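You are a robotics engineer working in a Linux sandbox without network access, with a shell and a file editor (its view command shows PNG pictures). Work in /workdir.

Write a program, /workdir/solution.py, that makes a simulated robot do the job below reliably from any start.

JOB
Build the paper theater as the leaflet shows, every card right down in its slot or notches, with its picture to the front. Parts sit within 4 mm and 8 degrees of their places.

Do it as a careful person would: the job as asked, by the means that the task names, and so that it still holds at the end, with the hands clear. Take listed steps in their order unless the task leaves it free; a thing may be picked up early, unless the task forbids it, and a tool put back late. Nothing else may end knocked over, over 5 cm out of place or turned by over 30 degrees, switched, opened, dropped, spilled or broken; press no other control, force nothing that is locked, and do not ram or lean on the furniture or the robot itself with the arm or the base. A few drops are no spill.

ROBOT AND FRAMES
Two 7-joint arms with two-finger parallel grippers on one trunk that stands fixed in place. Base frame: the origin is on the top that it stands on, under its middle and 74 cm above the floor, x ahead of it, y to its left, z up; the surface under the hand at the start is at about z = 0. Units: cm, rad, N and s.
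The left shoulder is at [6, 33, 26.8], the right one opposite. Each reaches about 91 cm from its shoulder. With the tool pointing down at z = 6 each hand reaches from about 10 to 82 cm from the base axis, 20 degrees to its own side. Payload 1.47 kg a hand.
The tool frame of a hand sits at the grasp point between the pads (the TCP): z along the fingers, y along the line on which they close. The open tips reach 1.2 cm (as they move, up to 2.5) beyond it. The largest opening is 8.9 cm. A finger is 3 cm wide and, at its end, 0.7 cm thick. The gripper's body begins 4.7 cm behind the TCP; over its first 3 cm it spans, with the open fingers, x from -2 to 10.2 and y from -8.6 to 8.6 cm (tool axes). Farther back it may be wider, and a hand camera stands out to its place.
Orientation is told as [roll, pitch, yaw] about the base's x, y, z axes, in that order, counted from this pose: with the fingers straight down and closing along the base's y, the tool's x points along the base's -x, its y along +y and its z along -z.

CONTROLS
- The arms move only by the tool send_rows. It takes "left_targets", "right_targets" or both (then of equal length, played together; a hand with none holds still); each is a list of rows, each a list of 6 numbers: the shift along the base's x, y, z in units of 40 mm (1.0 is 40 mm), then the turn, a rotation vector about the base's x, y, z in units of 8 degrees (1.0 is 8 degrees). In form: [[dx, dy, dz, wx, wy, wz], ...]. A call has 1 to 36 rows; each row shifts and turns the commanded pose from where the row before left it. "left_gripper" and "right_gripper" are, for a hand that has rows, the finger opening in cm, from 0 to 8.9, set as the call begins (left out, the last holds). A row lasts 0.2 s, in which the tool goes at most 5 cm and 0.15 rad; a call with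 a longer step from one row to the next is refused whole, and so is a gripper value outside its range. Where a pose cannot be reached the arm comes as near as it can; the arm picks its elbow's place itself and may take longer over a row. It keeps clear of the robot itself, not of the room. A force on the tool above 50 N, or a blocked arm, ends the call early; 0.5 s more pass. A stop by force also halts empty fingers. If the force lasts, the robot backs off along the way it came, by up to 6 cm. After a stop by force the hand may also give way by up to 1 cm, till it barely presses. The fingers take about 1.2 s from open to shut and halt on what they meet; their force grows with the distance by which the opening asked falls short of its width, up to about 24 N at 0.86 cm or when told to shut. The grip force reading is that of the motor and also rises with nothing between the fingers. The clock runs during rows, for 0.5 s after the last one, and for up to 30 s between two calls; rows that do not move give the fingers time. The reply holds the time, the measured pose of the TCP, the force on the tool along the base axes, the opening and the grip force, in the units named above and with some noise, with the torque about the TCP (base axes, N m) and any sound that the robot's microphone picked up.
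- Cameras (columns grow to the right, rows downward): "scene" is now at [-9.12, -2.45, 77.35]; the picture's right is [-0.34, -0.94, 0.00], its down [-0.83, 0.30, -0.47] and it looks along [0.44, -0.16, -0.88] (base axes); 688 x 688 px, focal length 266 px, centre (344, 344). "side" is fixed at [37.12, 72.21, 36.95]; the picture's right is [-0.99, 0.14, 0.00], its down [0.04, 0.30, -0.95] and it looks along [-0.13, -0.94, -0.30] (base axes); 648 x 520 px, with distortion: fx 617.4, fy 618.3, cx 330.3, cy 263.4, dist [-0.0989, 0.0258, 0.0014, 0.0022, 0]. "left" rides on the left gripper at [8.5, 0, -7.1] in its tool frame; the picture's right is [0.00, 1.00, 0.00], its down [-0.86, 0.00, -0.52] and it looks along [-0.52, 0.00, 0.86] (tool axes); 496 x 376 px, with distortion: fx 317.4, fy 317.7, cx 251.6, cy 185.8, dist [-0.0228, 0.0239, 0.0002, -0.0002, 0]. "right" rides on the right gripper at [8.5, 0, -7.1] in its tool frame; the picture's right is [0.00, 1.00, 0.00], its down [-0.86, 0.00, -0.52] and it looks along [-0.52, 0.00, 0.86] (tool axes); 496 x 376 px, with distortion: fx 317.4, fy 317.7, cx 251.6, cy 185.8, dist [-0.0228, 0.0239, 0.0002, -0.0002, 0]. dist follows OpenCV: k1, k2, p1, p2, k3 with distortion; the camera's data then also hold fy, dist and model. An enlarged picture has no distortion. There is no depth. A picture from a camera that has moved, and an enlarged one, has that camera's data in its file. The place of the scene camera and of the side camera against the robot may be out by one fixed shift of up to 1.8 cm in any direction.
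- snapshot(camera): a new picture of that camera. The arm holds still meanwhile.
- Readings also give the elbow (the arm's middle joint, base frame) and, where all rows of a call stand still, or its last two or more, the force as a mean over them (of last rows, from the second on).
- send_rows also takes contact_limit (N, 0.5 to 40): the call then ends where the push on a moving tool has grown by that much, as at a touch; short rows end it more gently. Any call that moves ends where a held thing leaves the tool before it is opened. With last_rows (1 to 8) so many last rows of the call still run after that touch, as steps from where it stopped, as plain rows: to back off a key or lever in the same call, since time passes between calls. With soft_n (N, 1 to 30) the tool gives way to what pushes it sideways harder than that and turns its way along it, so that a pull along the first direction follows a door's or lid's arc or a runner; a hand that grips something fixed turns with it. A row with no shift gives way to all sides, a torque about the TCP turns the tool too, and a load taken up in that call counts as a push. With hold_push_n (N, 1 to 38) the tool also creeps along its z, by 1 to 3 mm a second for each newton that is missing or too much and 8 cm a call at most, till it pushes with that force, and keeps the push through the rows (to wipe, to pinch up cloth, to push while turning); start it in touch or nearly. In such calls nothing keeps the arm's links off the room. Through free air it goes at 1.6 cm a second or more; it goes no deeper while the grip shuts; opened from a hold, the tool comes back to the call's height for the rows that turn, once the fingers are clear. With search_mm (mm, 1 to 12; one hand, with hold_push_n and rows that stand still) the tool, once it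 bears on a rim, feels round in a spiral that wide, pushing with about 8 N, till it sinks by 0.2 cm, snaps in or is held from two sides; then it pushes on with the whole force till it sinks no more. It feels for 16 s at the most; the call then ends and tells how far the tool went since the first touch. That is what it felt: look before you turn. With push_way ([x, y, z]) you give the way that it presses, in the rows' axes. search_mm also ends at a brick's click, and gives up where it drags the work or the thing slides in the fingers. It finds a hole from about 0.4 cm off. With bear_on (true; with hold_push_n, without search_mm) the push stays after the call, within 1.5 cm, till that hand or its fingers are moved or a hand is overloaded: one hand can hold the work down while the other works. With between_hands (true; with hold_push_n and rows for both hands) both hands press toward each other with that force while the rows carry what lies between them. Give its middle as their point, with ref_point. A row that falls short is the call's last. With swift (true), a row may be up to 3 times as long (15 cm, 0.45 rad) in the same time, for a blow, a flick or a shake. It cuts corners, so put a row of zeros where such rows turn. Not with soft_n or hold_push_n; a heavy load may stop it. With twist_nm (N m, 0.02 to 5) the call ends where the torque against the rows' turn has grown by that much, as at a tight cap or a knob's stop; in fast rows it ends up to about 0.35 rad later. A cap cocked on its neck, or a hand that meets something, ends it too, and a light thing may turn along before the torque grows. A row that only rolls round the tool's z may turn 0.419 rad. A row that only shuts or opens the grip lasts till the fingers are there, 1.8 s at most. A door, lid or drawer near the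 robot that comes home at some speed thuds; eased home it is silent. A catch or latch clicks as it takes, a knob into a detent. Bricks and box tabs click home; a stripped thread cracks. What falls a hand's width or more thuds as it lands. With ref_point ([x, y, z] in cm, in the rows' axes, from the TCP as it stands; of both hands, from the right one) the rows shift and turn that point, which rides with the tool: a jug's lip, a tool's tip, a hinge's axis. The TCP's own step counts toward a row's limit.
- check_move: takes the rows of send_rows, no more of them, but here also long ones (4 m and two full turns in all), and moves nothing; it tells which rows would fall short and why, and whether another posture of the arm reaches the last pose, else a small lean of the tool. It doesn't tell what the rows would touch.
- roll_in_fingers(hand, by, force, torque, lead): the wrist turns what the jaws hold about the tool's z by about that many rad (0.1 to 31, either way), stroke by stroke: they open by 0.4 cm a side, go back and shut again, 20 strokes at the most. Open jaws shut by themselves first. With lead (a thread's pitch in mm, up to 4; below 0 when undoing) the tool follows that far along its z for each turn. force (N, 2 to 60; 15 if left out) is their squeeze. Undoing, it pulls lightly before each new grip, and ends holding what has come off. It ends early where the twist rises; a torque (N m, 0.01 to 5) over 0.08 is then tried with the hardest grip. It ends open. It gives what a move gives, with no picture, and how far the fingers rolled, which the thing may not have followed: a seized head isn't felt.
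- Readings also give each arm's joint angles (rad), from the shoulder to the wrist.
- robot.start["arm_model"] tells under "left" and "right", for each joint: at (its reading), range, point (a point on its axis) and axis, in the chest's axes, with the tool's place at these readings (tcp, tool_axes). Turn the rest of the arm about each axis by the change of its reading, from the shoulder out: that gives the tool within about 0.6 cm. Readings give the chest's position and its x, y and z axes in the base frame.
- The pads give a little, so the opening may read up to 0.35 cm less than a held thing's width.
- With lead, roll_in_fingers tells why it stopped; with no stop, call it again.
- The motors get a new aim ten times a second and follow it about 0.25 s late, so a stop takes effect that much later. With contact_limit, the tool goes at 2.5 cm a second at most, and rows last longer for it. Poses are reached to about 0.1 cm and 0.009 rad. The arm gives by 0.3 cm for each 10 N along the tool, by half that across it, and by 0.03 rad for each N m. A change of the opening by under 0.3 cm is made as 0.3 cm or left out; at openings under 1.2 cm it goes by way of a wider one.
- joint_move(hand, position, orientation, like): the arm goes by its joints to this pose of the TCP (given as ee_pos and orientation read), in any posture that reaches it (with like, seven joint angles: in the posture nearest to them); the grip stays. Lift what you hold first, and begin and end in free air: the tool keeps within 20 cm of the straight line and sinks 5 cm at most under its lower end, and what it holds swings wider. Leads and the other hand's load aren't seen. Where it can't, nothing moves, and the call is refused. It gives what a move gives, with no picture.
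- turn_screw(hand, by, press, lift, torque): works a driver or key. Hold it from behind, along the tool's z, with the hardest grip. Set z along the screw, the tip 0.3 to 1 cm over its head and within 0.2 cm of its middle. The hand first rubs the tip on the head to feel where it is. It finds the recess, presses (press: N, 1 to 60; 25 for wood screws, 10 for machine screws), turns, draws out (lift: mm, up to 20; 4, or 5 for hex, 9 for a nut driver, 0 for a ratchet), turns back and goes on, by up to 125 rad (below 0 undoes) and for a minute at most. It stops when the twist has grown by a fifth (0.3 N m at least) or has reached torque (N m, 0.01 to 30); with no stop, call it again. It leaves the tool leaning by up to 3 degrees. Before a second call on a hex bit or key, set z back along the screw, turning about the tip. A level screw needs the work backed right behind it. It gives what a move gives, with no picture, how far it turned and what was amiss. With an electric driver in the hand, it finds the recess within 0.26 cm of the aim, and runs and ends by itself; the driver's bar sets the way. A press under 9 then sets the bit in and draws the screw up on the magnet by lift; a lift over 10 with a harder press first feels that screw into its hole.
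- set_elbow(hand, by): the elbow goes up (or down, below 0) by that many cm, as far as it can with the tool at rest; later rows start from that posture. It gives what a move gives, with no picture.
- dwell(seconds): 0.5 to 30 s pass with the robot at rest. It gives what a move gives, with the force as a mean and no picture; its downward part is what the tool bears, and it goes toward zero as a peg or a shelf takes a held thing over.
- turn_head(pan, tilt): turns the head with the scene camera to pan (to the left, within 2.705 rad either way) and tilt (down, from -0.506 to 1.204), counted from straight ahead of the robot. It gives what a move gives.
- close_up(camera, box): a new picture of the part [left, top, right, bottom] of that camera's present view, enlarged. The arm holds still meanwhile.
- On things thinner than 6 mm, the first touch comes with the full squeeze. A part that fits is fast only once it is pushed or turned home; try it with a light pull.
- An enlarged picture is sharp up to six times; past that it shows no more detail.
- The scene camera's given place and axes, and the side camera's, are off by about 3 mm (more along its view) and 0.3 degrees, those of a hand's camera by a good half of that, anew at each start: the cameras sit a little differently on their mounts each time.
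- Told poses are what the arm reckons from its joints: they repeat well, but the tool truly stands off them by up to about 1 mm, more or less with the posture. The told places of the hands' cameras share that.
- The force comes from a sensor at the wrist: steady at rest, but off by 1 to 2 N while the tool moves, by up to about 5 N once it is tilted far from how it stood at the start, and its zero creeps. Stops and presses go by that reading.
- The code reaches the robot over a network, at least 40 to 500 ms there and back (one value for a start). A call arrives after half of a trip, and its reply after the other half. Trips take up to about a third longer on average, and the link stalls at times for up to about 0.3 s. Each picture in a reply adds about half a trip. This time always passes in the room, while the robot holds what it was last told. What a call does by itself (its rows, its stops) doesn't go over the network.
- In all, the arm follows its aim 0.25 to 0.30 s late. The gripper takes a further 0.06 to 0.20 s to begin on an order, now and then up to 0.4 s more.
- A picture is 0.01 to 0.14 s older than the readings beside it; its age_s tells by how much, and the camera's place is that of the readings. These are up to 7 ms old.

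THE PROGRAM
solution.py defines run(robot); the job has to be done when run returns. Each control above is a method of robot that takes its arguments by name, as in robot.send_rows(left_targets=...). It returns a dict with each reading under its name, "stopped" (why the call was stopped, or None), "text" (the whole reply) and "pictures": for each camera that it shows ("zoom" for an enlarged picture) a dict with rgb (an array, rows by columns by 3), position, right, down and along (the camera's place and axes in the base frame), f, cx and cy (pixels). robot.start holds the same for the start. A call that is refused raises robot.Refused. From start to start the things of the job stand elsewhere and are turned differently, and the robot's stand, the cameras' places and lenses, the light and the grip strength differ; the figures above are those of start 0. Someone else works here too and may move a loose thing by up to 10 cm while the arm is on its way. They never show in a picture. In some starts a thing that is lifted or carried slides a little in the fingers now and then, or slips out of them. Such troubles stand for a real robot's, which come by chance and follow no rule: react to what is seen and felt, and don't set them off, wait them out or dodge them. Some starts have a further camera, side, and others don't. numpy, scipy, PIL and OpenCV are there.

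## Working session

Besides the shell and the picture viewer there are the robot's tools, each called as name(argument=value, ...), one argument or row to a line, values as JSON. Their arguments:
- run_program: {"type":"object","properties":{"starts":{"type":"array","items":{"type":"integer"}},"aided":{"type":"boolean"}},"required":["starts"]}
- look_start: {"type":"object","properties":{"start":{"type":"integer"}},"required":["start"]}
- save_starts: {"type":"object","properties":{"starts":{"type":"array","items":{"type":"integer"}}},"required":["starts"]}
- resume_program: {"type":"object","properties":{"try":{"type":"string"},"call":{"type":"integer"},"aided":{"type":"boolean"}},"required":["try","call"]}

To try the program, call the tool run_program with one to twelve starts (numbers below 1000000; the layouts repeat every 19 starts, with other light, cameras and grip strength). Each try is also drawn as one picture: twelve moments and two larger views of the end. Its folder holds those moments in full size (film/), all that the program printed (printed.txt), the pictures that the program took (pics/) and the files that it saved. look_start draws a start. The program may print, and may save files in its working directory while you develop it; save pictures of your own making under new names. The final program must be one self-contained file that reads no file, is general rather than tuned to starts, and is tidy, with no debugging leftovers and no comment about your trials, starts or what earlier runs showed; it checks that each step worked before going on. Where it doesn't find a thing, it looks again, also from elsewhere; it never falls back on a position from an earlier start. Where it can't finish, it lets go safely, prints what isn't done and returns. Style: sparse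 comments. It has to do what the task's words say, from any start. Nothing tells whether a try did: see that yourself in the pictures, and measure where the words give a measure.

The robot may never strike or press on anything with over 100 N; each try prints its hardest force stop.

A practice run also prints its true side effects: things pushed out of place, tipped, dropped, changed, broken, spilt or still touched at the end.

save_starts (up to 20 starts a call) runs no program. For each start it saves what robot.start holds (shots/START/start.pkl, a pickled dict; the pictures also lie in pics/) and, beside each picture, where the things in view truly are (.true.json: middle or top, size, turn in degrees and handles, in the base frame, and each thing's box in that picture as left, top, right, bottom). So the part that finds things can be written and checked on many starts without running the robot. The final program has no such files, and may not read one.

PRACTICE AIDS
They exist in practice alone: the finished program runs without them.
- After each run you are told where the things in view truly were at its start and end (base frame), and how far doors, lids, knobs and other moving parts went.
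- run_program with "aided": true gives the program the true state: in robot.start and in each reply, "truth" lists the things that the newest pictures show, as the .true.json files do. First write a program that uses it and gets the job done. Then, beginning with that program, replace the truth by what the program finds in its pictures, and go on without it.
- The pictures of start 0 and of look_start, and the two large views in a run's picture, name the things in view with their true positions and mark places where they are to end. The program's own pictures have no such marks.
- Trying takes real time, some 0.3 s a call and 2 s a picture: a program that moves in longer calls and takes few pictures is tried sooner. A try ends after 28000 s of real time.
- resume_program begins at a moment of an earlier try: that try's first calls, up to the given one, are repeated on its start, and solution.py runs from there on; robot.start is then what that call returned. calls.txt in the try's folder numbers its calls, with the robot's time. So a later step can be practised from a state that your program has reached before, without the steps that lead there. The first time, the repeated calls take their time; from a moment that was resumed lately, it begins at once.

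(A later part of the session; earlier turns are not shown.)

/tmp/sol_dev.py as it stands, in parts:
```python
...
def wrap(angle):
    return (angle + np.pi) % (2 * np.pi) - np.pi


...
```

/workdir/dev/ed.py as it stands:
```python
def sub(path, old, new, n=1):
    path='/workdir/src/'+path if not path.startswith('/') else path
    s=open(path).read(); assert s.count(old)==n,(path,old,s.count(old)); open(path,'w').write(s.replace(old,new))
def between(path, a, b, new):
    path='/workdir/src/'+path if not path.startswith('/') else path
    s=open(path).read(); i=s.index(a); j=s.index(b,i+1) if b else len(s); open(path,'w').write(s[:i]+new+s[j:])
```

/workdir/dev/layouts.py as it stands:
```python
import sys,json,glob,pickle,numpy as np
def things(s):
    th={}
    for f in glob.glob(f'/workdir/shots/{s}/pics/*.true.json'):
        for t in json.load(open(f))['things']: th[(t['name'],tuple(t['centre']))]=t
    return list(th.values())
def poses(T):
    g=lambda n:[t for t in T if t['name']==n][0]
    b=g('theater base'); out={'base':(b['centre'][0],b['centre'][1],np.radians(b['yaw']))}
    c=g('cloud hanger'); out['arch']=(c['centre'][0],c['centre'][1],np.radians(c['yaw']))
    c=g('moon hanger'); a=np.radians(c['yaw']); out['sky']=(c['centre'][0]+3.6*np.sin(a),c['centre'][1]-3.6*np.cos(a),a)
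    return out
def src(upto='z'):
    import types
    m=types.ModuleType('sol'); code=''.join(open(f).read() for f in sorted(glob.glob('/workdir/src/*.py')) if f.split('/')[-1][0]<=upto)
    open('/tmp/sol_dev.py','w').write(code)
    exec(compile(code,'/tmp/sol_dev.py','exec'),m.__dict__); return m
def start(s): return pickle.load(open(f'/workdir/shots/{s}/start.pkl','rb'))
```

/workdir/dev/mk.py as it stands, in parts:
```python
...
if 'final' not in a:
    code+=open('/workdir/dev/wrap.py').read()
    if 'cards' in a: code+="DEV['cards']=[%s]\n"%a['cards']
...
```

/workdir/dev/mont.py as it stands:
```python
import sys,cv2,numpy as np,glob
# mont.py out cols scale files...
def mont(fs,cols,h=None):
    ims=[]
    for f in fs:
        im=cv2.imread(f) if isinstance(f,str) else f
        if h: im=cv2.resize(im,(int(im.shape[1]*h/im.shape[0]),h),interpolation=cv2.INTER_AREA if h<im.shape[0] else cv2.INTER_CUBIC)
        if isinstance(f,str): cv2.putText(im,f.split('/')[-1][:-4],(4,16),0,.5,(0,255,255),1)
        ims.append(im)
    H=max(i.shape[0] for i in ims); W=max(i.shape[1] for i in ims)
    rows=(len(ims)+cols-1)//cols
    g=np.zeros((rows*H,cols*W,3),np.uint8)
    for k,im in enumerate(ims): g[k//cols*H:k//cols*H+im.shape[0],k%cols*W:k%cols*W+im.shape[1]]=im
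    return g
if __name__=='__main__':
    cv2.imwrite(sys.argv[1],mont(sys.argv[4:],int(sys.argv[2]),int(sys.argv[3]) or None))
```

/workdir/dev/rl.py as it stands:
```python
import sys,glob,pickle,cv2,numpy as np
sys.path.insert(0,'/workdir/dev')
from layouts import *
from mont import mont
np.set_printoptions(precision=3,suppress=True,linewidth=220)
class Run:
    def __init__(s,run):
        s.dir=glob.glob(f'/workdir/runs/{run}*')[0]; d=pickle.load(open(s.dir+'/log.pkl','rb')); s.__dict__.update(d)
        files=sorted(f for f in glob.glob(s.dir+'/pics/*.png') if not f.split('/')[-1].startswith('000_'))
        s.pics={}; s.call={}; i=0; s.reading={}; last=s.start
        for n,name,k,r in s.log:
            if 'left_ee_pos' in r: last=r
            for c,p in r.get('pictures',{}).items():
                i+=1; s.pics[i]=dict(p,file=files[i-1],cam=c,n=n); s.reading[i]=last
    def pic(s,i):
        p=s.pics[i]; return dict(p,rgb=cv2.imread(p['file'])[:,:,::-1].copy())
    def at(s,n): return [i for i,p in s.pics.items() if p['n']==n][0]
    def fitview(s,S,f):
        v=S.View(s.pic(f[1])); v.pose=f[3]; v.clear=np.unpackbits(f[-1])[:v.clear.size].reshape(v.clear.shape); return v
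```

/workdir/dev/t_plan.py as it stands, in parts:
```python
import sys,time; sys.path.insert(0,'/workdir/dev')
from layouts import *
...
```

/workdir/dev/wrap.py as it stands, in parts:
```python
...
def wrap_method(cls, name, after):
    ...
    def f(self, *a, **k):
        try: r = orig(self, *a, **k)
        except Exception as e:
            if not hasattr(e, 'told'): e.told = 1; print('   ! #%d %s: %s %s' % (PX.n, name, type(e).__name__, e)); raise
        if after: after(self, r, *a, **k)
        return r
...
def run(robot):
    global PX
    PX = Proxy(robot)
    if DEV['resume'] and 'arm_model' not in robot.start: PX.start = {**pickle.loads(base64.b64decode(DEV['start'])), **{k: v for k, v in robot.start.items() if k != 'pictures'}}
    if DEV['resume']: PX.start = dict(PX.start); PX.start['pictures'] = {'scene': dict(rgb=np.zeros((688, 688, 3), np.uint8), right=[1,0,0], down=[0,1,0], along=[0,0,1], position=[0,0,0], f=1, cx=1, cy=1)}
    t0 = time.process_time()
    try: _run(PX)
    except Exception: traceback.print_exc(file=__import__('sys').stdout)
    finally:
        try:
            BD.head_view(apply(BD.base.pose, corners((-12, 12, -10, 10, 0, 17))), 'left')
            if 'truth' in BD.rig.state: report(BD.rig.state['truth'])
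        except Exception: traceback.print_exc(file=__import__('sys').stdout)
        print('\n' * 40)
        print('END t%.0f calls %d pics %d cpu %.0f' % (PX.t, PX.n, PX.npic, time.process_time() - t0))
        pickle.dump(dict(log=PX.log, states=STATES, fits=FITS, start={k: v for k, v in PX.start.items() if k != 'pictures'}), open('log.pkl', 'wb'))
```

run_program(
  starts=[4,8,5,3],
  aided=true,
)

```text
start 4: the program ran to its end; ended at 131 s after 72 calls; force stops 0; side effects: none; picture: runs/013_start4/film.png
truly, at the start (base frame, cm): theater base middle [14.4, 0.3, 1.1], turned 89.0 degrees; night sky card middle [33.4, -24.6, 7.5], turned -79.0 degrees; hill card middle [31.1, 26.6, 4.3], turned -104.0 degrees; pine tree card middle [27.1, -31.1, 5.2], turned -79.0 degrees; cottage card middle [23.1, 24.6, 4.4], turned -104.0 degrees; hedgehog card middle [25.3, -21.7, 3.2], turned -79.0 degrees; toadstool card middle [25.4, 33.3, 3.6], turned -104.0 degrees; fence card middle [19.1, -27.3, 2.4], turned -79.0 degrees; stage arch middle [34.8, 25.7, 7.5], turned -104.0 degrees; notched rail middle [20.6, 29.3, 2.2], turned -104.0 degrees; notched rail middle [22.6, -26.6, 2.2], turned -79.0 degrees; moon hanger middle [29.7, -25.3, 4.0], turned -79.0 degrees; cloud hanger middle [27.6, 27.5, 3.3], turned -104.0 degrees; black dauber middle [35.3, 48.5, 3.9], turned -105.0 degrees; pink dauber middle [35.3, 55.5, 3.9], turned -65.0 degrees; mini mister middle [28.3, 48.5, 4.1], turned -90.0 degrees
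truly, at the end (base frame, cm): theater base middle [14.4, 0.3, 1.1], turned 89.0 degrees; night sky card middle [20.2, 2.6, 2.4], turned 91.0 degrees; hill card middle [31.1, 26.6, 4.3], turned -104.0 degrees; pine tree card middle [27.1, -31.1, 5.2], turned -79.0 degrees; cottage card middle [23.1, 24.6, 4.4], turned -104.0 degrees; hedgehog card middle [25.3, -21.7, 3.2], turned -79.0 degrees; toadstool card middle [25.4, 33.3, 3.6], turned -104.0 degrees; fence card middle [19.1, -27.3, 2.4], turned -79.0 degrees; stage arch middle [34.8, 25.7, 7.5], turned -104.0 degrees; notched rail middle [20.6, 29.3, 2.2], turned -104.0 degrees; notched rail middle [22.6, -26.6, 2.2], turned -79.0 degrees; moon hanger middle [29.7, -25.3, 4.0], turned -79.0 degrees; cloud hanger middle [27.6, 27.5, 3.3], turned -104.0 degrees; card holder middle [26.1, -26.0, 0.9], turned -79.0 degrees; spray top middle [21.3, 62.5, 1.7], turned 90.0 degrees; spritz bottle middle [28.3, 55.5, 4.0], turned -90.0 degrees
01 -26.65 -79.24°)
  #21 found holder of the stage arch (27.54 27.93 -104.34°)
  camera_fix [-0.332 -0.046  0.143] [ 0.054 -1.296 -0.277] (14.42 0.33 89.38°) q1.00 n1022
  head left [-0.615  0.634 -0.794]
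  camera_fix [ 0.065  0.146 -0.449] [ 2.032 -0.901 -0.646] (14.35 0.31 89.53°) q1.00 n1031
  head right [-0.641  0.6   -0.824]
== night sky #56 t97 right cost 7.3 lean -0 u 0.0
  #59 look (26.10 -26.00 -79.01°) q1.00 n104 reach 1.5 d(-0.81 -0.77 0.23°)
  #61 look (26.13 -25.96 -78.99°) q1.00 n83 reach 0 d(-0.03 0.03 0.02°)
  #68 show q0.98 d [-0.002  0.059] 0.13° head [-0.555  0.599 -0.889]
   STOP #69 joint_move stopped (right hand): the held thing left the tool; the commanded pose is now the measured one
   SOUND #69 heard thud
    #69 swing posture off [-0.935  0.758  0.267 -1.006  0.361  0.61  -0.576]
   ! #71 transfer: Trouble the card is not in the fingers
   ! #71 transfer: Trouble the card has dropped
   ! #71 transfer: Trouble the card has dropped
   ! #71 transfer: Trouble the card has dropped
   ! #71 transfer: Trouble the card has dropped
   ! #71 transfer: Trouble the card has dropped
   ! #71 transfer: Trouble the card has dropped
   ! #71 transfer: Trouble the card has dropped
Traceback (most recent call last):
  File "solution.py", line 1442, in run
    try: _run(PX)
         ~~~~^^^^
  File "solution.py", line 1319, in run
    Builder(robot).build()
    ~~~~~~~~~~~~~~~~~~~~^^
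  File "solution.py", line 1314, in build
    self.persist(self.transfer, card, [])
    ~~~~~~~~~~~~^^^^^^^^^^^^^^^^^^^^^^^^^
  File "solution.py", line 1301, in persist
    return step(*arguments)
  File "solution.py", line 1431, in transfer
    r = _transfer(self, card, failed)
  File "solution.py", line 1350, in f
    try: r = orig(self, *a, **k)
             ~~~~^^^^^^^^^^^^^^^
  File "solution.py", line 1286, in transfer
    raise Trouble("the card has dropped")
<run_path>.Trouble: the card has dropped
TRUTH bad=12: BAD night 2.35 -11.78 -5.30 y1 t90 | BAD hill 26.44 -20.08 -0.15 y166 t0 | BAD pine -26.69 -14.16 -0.15 y-169 t0 | BAD cottage 20.97 -9.70 -0.15 y166 t0 | BAD hedgehog -20.71 -9.88 -0.20 y-169 t0 | BAD toadstool 27.49 -9.53 -0.24 y166 t0 | BAD fence -27.56 -1.33 -0.15 y-169 t0 | BAD stage 25.57 -14.19 -0.20 y166 t2 | BAD left -18.83 -8.42 -12.00 y-79 t0 | BAD right 21.05 -5.96 -12.00 y76 t0 | BAD moon -25.47 -17.91 -8.80 y-169 t0 | BAD cloud 27.31 -10.58 -10.15 y166 t0









































END t131 calls 72 pics 21 cpu 8

start 8: the program ran to its end; ended at 120 s after 69 calls; force stops 0; side effects: theater sky is still touched; picture: runs/013_start8/film.png
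truly, at the start (base frame, cm): theater base middle [23.9, -5.4, 1.1], turned 24.0 degrees; night sky card middle [45.3, -32.2, 7.5], turned -66.0 degrees; hill card middle [26.8, 20.4, 4.3], turned -106.0 degrees; pine tree card middle [40.5, -40.0, 5.2], turned -66.0 degrees; cottage card middle [18.8, 18.5, 4.4], turned -106.0 degrees; hedgehog card middle [36.7, -31.3, 3.2], turned -66.0 degrees; toadstool card middle [21.3, 27.2, 3.6], turned -106.0 degrees; fence card middle [31.9, -38.2, 2.4], turned -66.0 degrees; stage arch middle [30.5, 19.3, 7.5], turned -106.0 degrees; notched rail middle [16.4, 23.3, 2.2], turned -106.0 degrees; notched rail middle [35.2, -36.7, 2.2], turned -66.0 degrees; moon hanger middle [41.7, -33.8, 4.0], turned -66.0 degrees; cloud hanger middle [23.4, 21.4, 3.3], turned -106.0 degrees; leaflet middle [62.5, 5.8, 13.3], turned -96.0 degrees; mini mister middle [38.3, 38.5, 4.1], turned -90.0 degrees; black dauber middle [45.3, 38.5, 3.9], turned -105.0 degrees
truly, at the end (base frame, cm): theater base middle [23.9, -5.5, 1.1], turned 24.0 degrees; night sky card middle [21.4, 0.0, 9.2], turned 24.0 degrees; hill card middle [26.8, 20.4, 4.3], turned -106.0 degrees; pine tree card middle [40.5, -40.0, 5.2], turned -66.0 degrees; cottage card middle [18.8, 18.5, 4.4], turned -106.0 degrees; hedgehog card middle [36.7, -31.3, 3.2], turned -66.0 degrees; toadstool card middle [21.3, 27.2, 3.6], turned -106.0 degrees; fence card middle [31.9, -38.2, 2.4], turned -66.0 degrees; stage arch middle [30.5, 19.3, 7.5], turned -106.0 degrees; notched rail middle [16.4, 23.3, 2.2], turned -106.0 degrees; notched rail middle [35.1, -36.7, 2.2], turned -66.0 degrees; moon hanger middle [41.7, -33.8, 4.0], turned -66.0 degrees; cloud hanger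 middle [23.4, 21.4, 3.3], turned -106.0 degrees; card holder middle [23.4, 21.4, 0.9], turned -106.0 degrees; dauber cap middle [24.3, 38.5, 1.0], turned 90.0 degrees; leaflet middle [62.5, 5.8, 13.3], turned -96.0 degrees
  #6 found theater base (23.19 -5.45 24.23°)
  #6 found holder of the night sky (38.33 -36.19 -66.02°)
  #7 found holder of the stage arch (22.58 21.49 -105.73°)
  camera_fix [-0.015 -0.031 -0.059] [ 3.275 -1.905 -1.308] (23.93 -5.41 23.82°) q1.00 n1165
  head left [ 0.796 -0.022  1.019]
  camera_fix [-0.081  0.181 -0.433] [ 2.363 -0.369 -0.437] (23.93 -5.42 24.04°) q1.00 n1174
  head right [ 0.801 -0.027  1.03 ]
== night sky #43 t70 right cost 0.0 lean 0 u -0.0
  #46 look (38.50 -35.26 -65.98°) q1.00 n55 reach 1.5 d(-0.78 0.53 0.03°)
  #48 look (38.48 -35.29 -66.26°) q0.94 n52 reach 0 d(0.02 -0.03 -0.28°)
  #55 show q0.99 d [-0.105  1.38 ] -0.07° head [ 1.53  -0.027  0.433]
  #58 look (23.91 -5.45 24.04°) q1.00 n211 reach 0 d(-0.03 -0.01 0.01°)
  #60 look (23.94 -5.45 23.99°) q1.00 n230 reach 0 d(0.03 -0.02 -0.05°)
    #61 line STOP z2.49 err [0.02 0.01 0.44] [-1.  3. -2.] F [0.4, 0.6, 0.4] 0.29 3.5
    #63 line STOP z2.80 err [ 0.05 -0.07  0.75] [-3.  1.  0.] F [0.4, 0.2, -0.8] 0.29 3.5
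    #65 line STOP z2.79 err [0.07 0.08 0.74] [-0. -1. -2.] F [-0.2, 0.8, -0.7] 0.29 3.5
    #67 line STOP z3.08 err [ 0.08 -0.06  1.03] [-3. -1.  0.] F [0.0, -0.8, 0.0] 0.29 3.5
   ! #68 feed_in: Trouble the card has slid in the fingers
Traceback (most recent call last):
  File "solution.py", line 1442, in run
    try: _run(PX)
         ~~~~^^^^
  File "solution.py", line 1319, in run
    Builder(robot).build()
    ~~~~~~~~~~~~~~~~~~~~^^
  File "solution.py", line 1314, in build
    self.persist(self.transfer, card, [])
    ~~~~~~~~~~~~^^^^^^^^^^^^^^^^^^^^^^^^^
  File "solution.py", line 1296, in persist
    return step(*arguments)
  File "solution.py", line 1431, in transfer
    r = _transfer(self, card, failed)
  File "solution.py", line 1354, in f
    return r
           ^
UnboundLocalError: cannot access local variable 'r' where it is not associated with a value
TRUTH bad=12: BAD night 0.04 0.00 1.60 y0 t3 | BAD hill 13.18 18.88 -0.15 y-130 t0 | BAD pine 5.74 -39.47 -0.15 y-90 t0 | BAD cottage 1.70 22.80 -0.15 y-130 t0 | BAD hedgehog 2.41 -27.58 -0.20 y-90 t0 | BAD toadstool 5.32 32.13 -0.24 y-130 t0 | BAD fence -5.99 -29.53 -0.15 y-90 t0 | BAD stage 16.11 25.97 -0.20 y-130 t2 | BAD left 12.86 29.36 -12.00 y-40 t0 | BAD right -3.14 29.36 -12.00 y-40 t0 | BAD moon 4.76 -35.49 -8.80 y-90 t0 | BAD cloud 10.48 27.18 -10.15 y-130 t0









































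END t120 calls 69 pics 19 cpu 4

start 5: the program ran to its end; ended at 687 s after 291 calls; force stops 0; side effects: none; picture: runs/013_start5/film.png
truly, at the start (base frame, cm): theater base middle [37.6, -0.9, 1.1], turned 150.0 degrees; night sky card middle [35.6, -30.6, 7.5], turned -103.0 degrees; hill card middle [36.0, 27.6, 4.3], turned -88.0 degrees; pine tree card middle [27.2, -34.0, 5.2], turned -103.0 degrees; cottage card middle [29.0, 23.4, 4.4], turned -88.0 degrees; hedgehog card middle [29.3, -24.7, 3.2], turned -103.0 degrees; toadstool card middle [28.7, 32.3, 3.6], turned -88.0 degrees; fence card middle [21.3, -27.3, 2.4], turned -103.0 degrees; stage arch middle [39.9, 27.7, 7.5], turned -88.0 degrees; notched rail middle [25.3, 27.2, 2.2], turned -88.0 degrees; notched rail middle [24.8, -28.1, 2.2], turned -103.0 degrees; moon hanger middle [31.8, -29.7, 4.0], turned -103.0 degrees; cloud hanger middle [32.4, 27.5, 3.3], turned -88.0 degrees; black dauber middle [45.3, 43.5, 3.9], turned -105.0 degrees; pink dauber middle [45.3, 50.5, 3.9], turned -65.0 degrees; mini mister middle [38.3, 43.5, 4.1], turned -90.0 degrees
truly, at the end (base frame, cm): theater base middle [37.5, -1.0, 1.1], turned 150.0 degrees; night sky card middle [34.5, -6.2, 7.7], turned 150.0 degrees; hill card middle [35.8, -4.2, 4.5], turned 150.0 degrees; pine tree card middle [40.9, -4.3, 5.3], turned 150.0 degrees; cottage card middle [34.0, -0.4, 4.6], turned 150.0 degrees; hedgehog card middle [39.2, -0.6, 3.4], turned 150.0 degrees; toadstool card middle [33.2, 2.8, 3.8], turned 151.0 degrees; fence card middle [39.3, 2.1, 2.6], turned 150.0 degrees; stage arch middle [33.9, 27.4, 5.4], turned -88.0 degrees; notched rail middle [25.2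, 27.2, 2.2], turned -88.0 degrees; notched rail middle [24.8, -28.1, 2.2], turned -103.0 degrees; moon hanger middle [31.8, -29.7, 4.0], turned -103.0 degrees; cloud hanger middle [32.3, 27.5, 3.3], turned -88.0 degrees; card holder middle [32.4, 27.5, 0.9], turned -88.0 degrees; mini mister middle [38.3, 43.5, 4.1], turned -90.0 degrees; black dauber middle [45.3, 43.5, 3.9], turned -105.0 degrees
.01  0.36] [-2. -3.  2.] F [0.0, 0.0, -0.4] 0.28 3.5
    #268 line ok   z2.15 err [-0.03 -0.09  0.1 ] [-5. -3.  4.] F [0.9, 1.5, 0.2] 0.28 3.5
    #269 line STOP z0.88 err [-0.02 -0.05  0.48] [-0.  3.  4.] F [-0.1, -0.2, 1.0] 0.28 8
  fed 0.18
  press with right yaw 180 cost 0.0
  #275 look (37.48 -1.02 150.16°) q1.00 n91 reach 0 d(0.05 0.10 0.07°)
    #277 line STOP z6.85 err [-0.    0.03 -0.6 ] [-0. -4. -3.] F [0.1, -0.1, 0.4] 0.0 4
  pressed 0.00
== stage arch #279 t660 left cost 0.0 lean 0 u -0.0
  #284 look (32.42 27.40 -87.91°) q0.88 n159 reach 0 d(-0.01 -0.03 -0.02°)
  #286 look (32.45 27.39 -87.96°) q0.90 n164 reach 0 d(0.01 0.02 -0.05°)
   STOP #290 send_rows stopped in row 4 (left hand): the held thing left the tool; the commanded pose is now the measured one
    #290 line STOP z11.96 err [ 0.02  0.04 -7.46] [ 2. -4.  3.] F [-0.1, -0.5, 0.9] 0.0 None
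   ! #290 transfer: Trouble the card is not in the fingers
   ! #290 transfer: Trouble the card has dropped
   ! #290 transfer: Trouble the card has dropped
   ! #290 transfer: Trouble the card has dropped
   ! #290 transfer: Trouble the card has dropped
   ! #290 transfer: Trouble the card has dropped
   ! #290 transfer: Trouble the card has dropped
   ! #290 transfer: Trouble the card has dropped
Traceback (most recent call last):
  File "solution.py", line 1442, in run
    try: _run(PX)
         ~~~~^^^^
  File "solution.py", line 1319, in run
    Builder(robot).build()
    ~~~~~~~~~~~~~~~~~~~~^^
  File "solution.py", line 1314, in build
    self.persist(self.transfer, card, [])
    ~~~~~~~~~~~~^^^^^^^^^^^^^^^^^^^^^^^^^
  File "solution.py", line 1301, in persist
    return step(*arguments)
  File "solution.py", line 1431, in transfer
    r = _transfer(self, card, failed)
  File "solution.py", line 1350, in f
    try: r = orig(self, *a, **k)
             ~~~~^^^^^^^^^^^^^^^
  File "solution.py", line 1286, in transfer
    raise Trouble("the card has dropped")
<run_path>.Trouble: the card has dropped
TRUTH bad=5: night 0.01 0.00 0.00 y-0 t0 | hill -0.12 0.02 0.05 y-0 t0 | pine 0.01 -0.03 -0.05 y-0 t1 | cottage -0.07 0.02 0.05 y-0 t0 | hedgehog -0.08 0.01 0.00 y-0 t0 | toadstool 0.02 0.04 -0.04 y1 t1 | fence -0.02 0.02 0.05 y-0 t0 | BAD stage 17.25 -16.84 -2.30 y122 t60 | BAD left 5.53 29.83 -12.00 y17 t0 | BAD right 16.70 -18.34 -12.00 y32 t0 | BAD moon -9.34 25.33 -8.80 y107 t0 | BAD cloud 18.69 -19.73 -10.15 y122 t4









































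END t686 calls 291 pics 62 cpu 20

start 3: the program ran to its end; ended at 326 s after 159 calls; force stops 0; side effects: theater cottage is still touched; picture: runs/013_start3/film.png
truly, at the start (base frame, cm): theater base middle [30.8, 5.9, 1.1], turned 95.0 degrees; night sky card middle [40.0, -25.0, 7.5], turned -96.0 degrees; hill card middle [29.3, 30.1, 4.3], turned -108.0 degrees; pine tree card middle [32.0, -29.3, 5.2], turned -96.0 degrees; cottage card middle [21.2, 28.5, 4.4], turned -108.0 degrees; hedgehog card middle [33.1, -19.9, 3.2], turned -96.0 degrees; toadstool card middle [23.9, 37.1, 3.6], turned -108.0 degrees; fence card middle [25.4, -23.4, 2.4], turned -96.0 degrees; stage arch middle [32.9, 28.9, 7.5], turned -108.0 degrees; notched rail middle [19.0, 33.4, 2.2], turned -108.0 degrees; notched rail middle [29.0, -23.8, 2.2], turned -96.0 degrees; moon hanger middle [36.1, -24.6, 4.0], turned -96.0 degrees; cloud hanger middle [25.8, 31.2, 3.3], turned -108.0 degrees; leaflet middle [53.7, 12.1, 13.3], turned -93.0 degrees; mini mister middle [38.3, 48.5, 4.1], turned -90.0 degrees; black dauber middle [45.3, 48.5, 3.9], turned -105.0 degrees
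truly, at the end (base frame, cm): theater base middle [30.8, 5.9, 1.1], turned 95.0 degrees; night sky card middle [24.9, 5.3, 7.7], turned 95.0 degrees; hill card middle [27.3, 5.5, 4.5], turned 95.0 degrees; pine tree card middle [30.1, 1.2, 5.3], turned 95.0 degrees; cottage card middle [35.5, 0.0, 38.9], turned 90.0 degrees; hedgehog card middle [33.0, -19.9, 3.2], turned -96.0 degrees; toadstool card middle [23.9, 37.1, 3.6], turned -108.0 degrees; fence card middle [25.4, -23.4, 2.4], turned -96.0 degrees; stage arch middle [32.9, 28.9, 7.5], turned -108.0 degrees; notched rail middle [19.0, 33.4, 2.2], turned -108.0 degrees; notched rail middle [29.0, -23.8, 2.2], turned -96.0 degrees; moon hanger middle [36.1, -24.6, 4.0], turned -96.0 degrees; cloud hanger middle [25.8, 31.2, 3.3], turned -108.0 degrees; leaflet middle [53.7, 12.1, 13.3], turned -93.0 degrees; heart page middle [13.8, -70.3, 1.5], turned -88.0 degrees; flower page middle [22.8, -70.3, 1.5], turned -92.0 degrees
(0.02 0.01 0.01°)
  #123 look (30.86 5.94 95.51°) q1.00 n129 reach 0 d(0.03 0.01 0.08°)
    #124 line ok   z1.39 err [-0.06 -0.03 -0.01] [-4.  2.  4.] F [-0.2, 0.1, 0.5] 0.27 8
  fed -0.01
  press with right yaw 0 cost 0.0
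  #130 look (30.90 5.93 95.40°) q1.00 n163 reach 0 d(-0.02 -0.04 -0.11°)
    #132 line STOP z12.41 err [-0.01 -0.07 -0.56] [ 0.  2. -4.] F [-0.2, 0.0, 1.5] 0.0 4
  pressed -0.04
== cottage #134 t285 left cost 5.1 lean 0 u -0.0
    #138 swing posture off [-0.624  0.074  0.309 -0.019  0.304  0.382 -0.071]
  #140 look (25.87 31.28 -107.80°) q1.00 n126 reach 0 d(0.03 0.02 0.03°)
  #142 look (25.85 31.19 -107.80°) q0.93 n109 reach 0 d(0.09 0.01 0.00°)
   REFUSED #147 joint_move left [ 1.05 -0.19 -0.19  1.65  1.53  0.41 -0.65] it found no way there; nothing moved
   REFUSED #149 joint_move left [ 1.05 -0.19 -0.19  1.65  1.53  0.41 -0.65] it found no way there; nothing moved
   REFUSED #150 joint_move left [ 1.2  -0.38 -0.29  1.86  1.81 -0.07 -0.63] it found no way there; nothing moved
   REFUSED #152 joint_move left [ 1.05 -0.19 -0.19  1.65  1.53  0.41 -0.65] it found no way there; nothing moved
   REFUSED #154 joint_move left [ 0.45  0.54  0.22  0.81  0.38  2.3  -0.71] it found no way there; nothing moved
   ! #158 show: Trouble the head camera does not make out the card in the fingers
Traceback (most recent call last):
  File "solution.py", line 1442, in run
    try: _run(PX)
         ~~~~^^^^
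  File "solution.py", line 1319, in run
    Builder(robot).build()
    ~~~~~~~~~~~~~~~~~~~~^^
  File "solution.py", line 1314, in build
    self.persist(self.transfer, card, [])
    ~~~~~~~~~~~~^^^^^^^^^^^^^^^^^^^^^^^^^
  File "solution.py", line 1296, in persist
    return step(*arguments)
  File "solution.py", line 1431, in transfer
    r = _transfer(self, card, failed)
  File "solution.py", line 1354, in f
    return r
           ^
UnboundLocalError: cannot access local variable 'r' where it is not associated with a value
TRUTH bad=9: night -0.04 -0.07 0.00 y-0 t0 | hill -0.07 -0.08 0.05 y-0 t0 | pine -0.01 -0.06 -0.05 y-0 t1 | BAD cottage -9.72 -5.32 34.35 y-5 t38 | BAD hedgehog -24.69 1.44 -0.20 y169 t0 | BAD toadstool 26.11 5.13 -0.24 y157 t0 | BAD fence -28.66 11.73 -0.15 y169 t0 | BAD stage 22.70 1.74 -0.20 y157 t2 | BAD left -21.40 4.59 -12.00 y79 t0 | BAD right 20.49 9.16 -12.00 y67 t0 | BAD moon -30.86 -4.81 -8.80 y169 t0 | BAD cloud 25.66 5.00 -10.15 y157 t0









































END t326 calls 159 pics 35 cpu 8
```

```bash
cd /workdir && python3 - <<'E'
import sys; sys.path.insert(0,'/workdir/dev')
from ed import *
s=open('/workdir/dev/wrap.py').read()
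i=s.index("            if not hasattr(e, 'told')"); j=s.index("\n",i)
s=s[:i]+"            if not hasattr(e, 'told'): e.told = 1; print('   ! #%d %s: %s %s' % (PX.n, name, type(e).__name__, e))\n            raise"+s[j:]
s=s.replace("print('\\n' * 40)","print(('.' + ' ' * 200 + '\\n') * 14)")
s=s.replace("    except Exception: traceback.print_exc(file=__import__('sys').stdout)\n    finally","    except Trouble as e: print('GAVE UP', e)\n    except Exception: traceback.print_exc(file=__import__('sys').stdout)\n    finally")
open('/workdir/dev/wrap.py','w').write(s)
E
grep -E '==|show|line|fed|press|!|STOP|REF|SOUND' runs/013_start5/printed.txt | cut -c1-130 | head -80; ls runs/013_start4 runs/013_start4/film
```

```text
== night sky #67 t136 right cost 0.0 lean 0 u -0.0
  #79 show q0.98 d [-0.002  0.178] -0.01° head [ 0.945  0.173 -0.706]
    #85 line STOP z2.78 err [ 0.   -0.06  0.74] [-3.  2. -1.] F [-0.2, 0.0, -0.5] 0.28 3.5
    #87 line ok   z2.06 err [ 0.02 -0.12  0.01] [-5.  2.  1.] F [0.0, 0.3, -0.1] 0.28 3.5
    #88 line STOP z1.28 err [-0.02 -0.09  0.88] [ 2. -0.  4.] F [0.2, 0.0, 0.5] 0.28 8
  fed 0.58
  press with right yaw 0 cost 0.0
    #96 line STOP z17.14 err [-0.   -0.06 -0.59] [-1.  0. -4.] F [0.0, -0.2, 0.3] 0.0 4
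  pressed -0.01
== hill #98 t210 right cost 1.2 lean 36 u 9.7
  #110 show q1.00 d [ 0.373 -0.55 ] -4.40° head [ 0.897  0.173 -0.669]
    #117 line ok   z2.01 err [ 0.05  0.   -0.04] [-3. -3. -3.] F [1.0, -0.5, 0.1] 0.32 3.5
    #118 line STOP z0.79 err [ 0.03 -0.07  0.39] [ 2. -2.  3.] F [0.7, -0.5, 0.3] 0.28 8
  fed 0.09
  press with left yaw -90 cost 0.0
    #129 line STOP z10.63 err [ 0.03 -0.06 -0.58] [-2.  0. -2.] F [-0.2, -0.6, 1.0] 0.0 4
  pressed -0.02
== pine tree #131 t295 right cost 1.5 lean -0 u 0.0
  #145 show q0.95 d [0.069 0.138] -0.00° head [ 0.878  0.173 -0.654]
    #151 line ok   z1.42 err [ 0.02 -0.02  0.02] [-2. -4.  1.] F [0.0, -0.3, -0.1] 0.28 8
  fed 0.02
  press with right yaw 180 cost 0.0
    #159 line STOP z12.41 err [ 0.01  0.09 -0.56] [ 2.  3. -1.] F [-0.2, 0.0, 1.0] 0.0 4
  pressed -0.04
== cottage #161 t370 left cost 2.5 lean 0 u -0.0
  #175 show q1.00 d [-0.045 -0.166] -0.23° head [ 0.994  0.224 -0.801]
    #181 line ok   z1.79 err [ 0.02 -0.03  0.15] [-0. -2. -1.] F [-0.4, -0.6, 2.9] 0.32 8
  fed 0.15
  press with left yaw -90 cost 0.0
    #189 line STOP z10.88 err [ 0.02 -0.05 -0.63] [ 0. -4.  1.] F [0.0, -0.6, 1.1] 0.0 4
  pressed 0.03
== hedgehog #191 t447 right cost 0.5 lean 0 u 0.5
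  #205 show q0.98 d [-0.081  0.205] -0.22° head [ 0.895  0.173 -0.668]
    #211 line STOP z0.83 err [-0.01 -0.03  0.43] [-2.  3. -2.] F [-0.1, 0.0, 0.7] 0.28 8
  fed 0.13
== toadstool #214 t505 left cost 0.9 lean 0 u -0.0
  #228 show q1.00 d [-0.091  0.096] -0.26° head [ 1.049  0.224 -0.844]
    #234 line STOP z0.83 err [ 0.03 -0.04  0.43] [-2. -1.  0.] F [-0.2, -0.3, 1.3] 0.32 8
  fed 0.13
== fence #237 t562 right cost 1.1 lean -0 u 0.0
   REFUSED #250 joint_move right [ 1.05 -0.18 -0.21  1.69  1.51  0.46 -0.37] it found no way there; nothing moved
   REFUSED #252 joint_move right [ 1.05 -0.18 -0.21  1.69  1.51  0.46 -0.37] it found no way there; nothing moved
   REFUSED #253 joint_move right [ 1.21 -0.36 -0.32  1.91  1.79 -0.   -0.28] it found no way there; nothing moved
   REFUSED #256 joint_move right [ 0.45  0.54  0.22  0.81  0.38  2.3  -0.71] it found no way there; nothing moved
  #260 show q0.99 d [-0.251 -0.528] 0.85° head [ 0.915  0.173 -0.683]
    #266 line STOP z2.41 err [-0.01  0.01  0.36] [-2. -3.  2.] F [0.0, 0.0, -0.4] 0.28 3.5
    #268 line ok   z2.15 err [-0.03 -0.09  0.1 ] [-5. -3.  4.] F [0.9, 1.5, 0.2] 0.28 3.5
    #269 line STOP z0.88 err [-0.02 -0.05  0.48] [-0.  3.  4.] F [-0.1, -0.2, 1.0] 0.28 8
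  fed 0.18
  press with right yaw 180 cost 0.0
    #277 line STOP z6.85 err [-0.    0.03 -0.6 ] [-0. -4. -3.] F [0.1, -0.1, 0.4] 0.0 4
  pressed 0.00
== stage arch #279 t660 left cost 0.0 lean 0 u -0.0
   STOP #290 send_rows stopped in row 4 (left hand): the held thing left the tool; the commanded pose is now the measured one
    #290 line STOP z11.96 err [ 0.02  0.04 -7.46] [ 2. -4.  3.] F [-0.1, -0.5, 0.9] 0.0 None
   ! #290 transfer: Trouble the card is not in the fingers
   ! #290 transfer: Trouble the card has dropped
   ! #290 transfer: Trouble the card has dropped
   ! #290 transfer: Trouble the card has dropped
   ! #290 transfer: Trouble the card has dropped
   ! #290 transfer: Trouble the card has dropped
   ! #290 transfer: Trouble the card has dropped
   ! #290 transfer: Trouble the card has dropped
  File "solution.py", line 1442, in run
  File "solution.py", line 1319, in run
  File "solution.py", line 1314, in build
  File "solution.py", line 1301, in persist
  File "solution.py", line 1431, in transfer
  File "solution.py", line 1350, in f
  File "solution.py", line 1286, in transfer
runs/013_start4:
calls.txt
film
film.png
log.pkl
pics
printed.txt
solution.py

runs/013_start4/film:
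00_0s.png
01_10s.png
02_21s.png
03_27s.png
04_41s.png
05_54s.png
06_71s.png
07_85s.png
08_100s.png
09_111s.png
10_125s.png
11_131s.png
```

```bash
cd /workdir && export OMP_NUM_THREADS=1 && python3 - <<'E'
import sys; sys.path.insert(0,'/workdir/dev')
from rl import *
for run,a,b in (('013_start4',62,71),('013_start8',49,68),('013_start5',286,291)):
    R=Run(run); print(run)
    for n,name,k,r in R.log:
        if a<=n<=b and 'left_ee_pos' in r:
            h=k.get('hand') or ('left' if 'left_targets' in k else 'right')
            print(n,name[:5],'t%.1f'%r['t'],r[h+'_ee_pos'],r[h+'_opening'],r[h+'_grasp_force'],r[h+'_ft_force'],r.get('heard',''),(r['stopped'] or '')[:40])
R=Run('013_start4'); print(R.log[68][3]['text'])
ims=[cv2.imread(Run(r).pics[max(Run(r).pics)]['file']) for r in ('013_start4',)]
E
```

```text
013_start4
62 send_ t114.0 [33.16, -24.56, 14.23] 1.97 0.1 [0.2, -0.2, 0.1]  
63 send_ t115.9 [33.16, -24.56, 14.23] 0.29 20.0 [0.2, -0.2, 0.1]  
64 send_ t117.7 [33.18, -24.58, 16.26] 0.29 18.8 [-0.1, -0.3, -1.1]  
65 send_ t119.8 [33.12, -24.6, 33.27] 0.29 19.0 [0.6, -0.2, -1.1]  
66 joint t123.8 [37.98, -0.0, 41.97] 0.29 19.2 [0.1, -0.8, -1.1]  
67 send_ t124.7 [38.0, -0.01, 42.01] 0.29 19.1 [0.4, -1.0, -0.8]  
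69 joint t126.7 [30.09, 4.72, 41.91] 0.0 17.8 [-4.9, 1.9, 2.5] thud stopped (right hand): the held thing lef
70 joint t130.2 [33.17, -24.58, 33.16] 0.0 17.7 [0.3, 0.0, -0.2]  
71 send_ t131.2 [33.18, -24.54, 33.17] 0.0 17.6 [0.2, -0.1, -0.2]  
013_start8
49 send_ t83.9 [45.06, -32.49, 14.22] 1.88 0.1 [0.1, 0.6, 0.0]  
50 send_ t85.8 [45.06, -32.49, 14.22] 0.29 25.3 [0.2, 0.8, 0.1]  
51 send_ t87.4 [45.01, -32.48, 16.28] 0.29 25.3 [0.3, -0.2, -0.9]  
52 send_ t90.2 [45.11, -32.39, 33.18] 0.29 24.8 [0.4, -0.1, -0.9]  
53 joint t92.5 [38.01, -0.01, 41.94] 0.29 24.8 [-0.1, -0.1, -0.7]  
54 send_ t93.3 [38.06, -0.03, 41.94] 0.29 24.6 [-0.2, -0.1, -0.8]  
56 joint t96.4 [21.61, 0.07, 31.81] 0.29 25.0 [0.0, 0.2, -0.7]  
57 send_ t97.3 [21.63, 0.09, 31.82] 0.29 24.7 [-0.1, 0.4, -0.7]  
59 send_ t104.7 [21.03, -0.19, 16.13] 0.29 24.7 [-0.1, 0.9, -1.0]  
61 send_ t108.4 [21.05, -0.15, 14.85] 0.29 25.1 [0.4, 0.6, 0.4]  stopped in row 15 (right hand): the forc
62 send_ t109.6 [21.01, -0.2, 15.9] 0.29 25.6 [-0.2, 0.3, -0.4]  
63 send_ t112.0 [21.01, -0.08, 15.16] 0.29 25.5 [0.4, 0.2, -0.8]  stopped in row 9 (right hand): the force
64 send_ t113.1 [21.03, -0.09, 15.93] 0.29 25.0 [0.5, -0.3, -0.8]  
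65 send_ t115.7 [21.06, -0.22, 15.15] 0.29 25.1 [-0.2, 0.8, -0.7]  stopped in row 10 (right hand): the forc
66 send_ t116.8 [21.16, -0.32, 15.89] 0.29 25.2 [-0.1, 0.9, -1.4]  
67 send_ t118.9 [21.25, -0.04, 15.44] 0.29 25.4 [0.0, -0.8, 0.0]  stopped in row 8 (right hand): the force
68 send_ t119.8 [21.27, -0.05, 16.0] 0.29 25.4 [0.5, 0.1, -0.7]  
013_start5
287 send_ t680.4 [39.63, 27.71, 14.54] 1.88 0.0 [0.0, -0.4, 0.6]  
288 send_ t682.5 [39.63, 27.71, 14.54] 0.28 25.1 [-0.1, -0.5, 0.7]  
289 send_ t684.5 [39.69, 27.71, 16.61] 0.28 24.8 [-0.2, -0.4, 0.2]  
290 send_ t686.1 [39.65, 27.69, 26.01] 0.0 22.9 [-0.1, -0.5, 0.9]  stopped in row 4 (left hand): the held t
t: 126.7
left_ee_pos: [15.21, 60.73, 43.32]
left_orientation: [0.0, 0.005, -1.89]
left_ft_force: [-0.3, 0.2, -0.6]
left_ft_torque: [-0.03, -0.02, 0.02]
left_opening: 0.32
left_grasp_force: 0.0
left_joint angles: [-1.203, -0.553, -0.03, 1.953, -0.016, 1.737, 0.021]
left_elbow: [1.9, 22.91, 54.49]
right_ee_pos: [30.09, 4.72, 41.91]
right_orientation: [-0.541, 0.007, -1.56]
right_ft_force: [-4.9, 1.9, 2.5]
right_ft_torque: [-0.12, -0.53, 0.08]
right_opening: 0.0
right_grasp_force: 17.8
right_joint angles: [0.56, 0.264, 0.271, 1.203, 0.363, 2.035, -0.641]
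right_elbow: [15.78, -25.19, 53.8]
chest position: [-0.06, 0.03, 26.8]
chest axes: [[1.0, -0.0001, 0.0005], [0.0001, 1.0, -0.0002], [-0.0005, 0.0002, 1.0]]
head pan, tilt: [0.002, 0.998]
heard: thud
stopped (right hand): the held thing left the tool; the commanded pose is now the measured one
```

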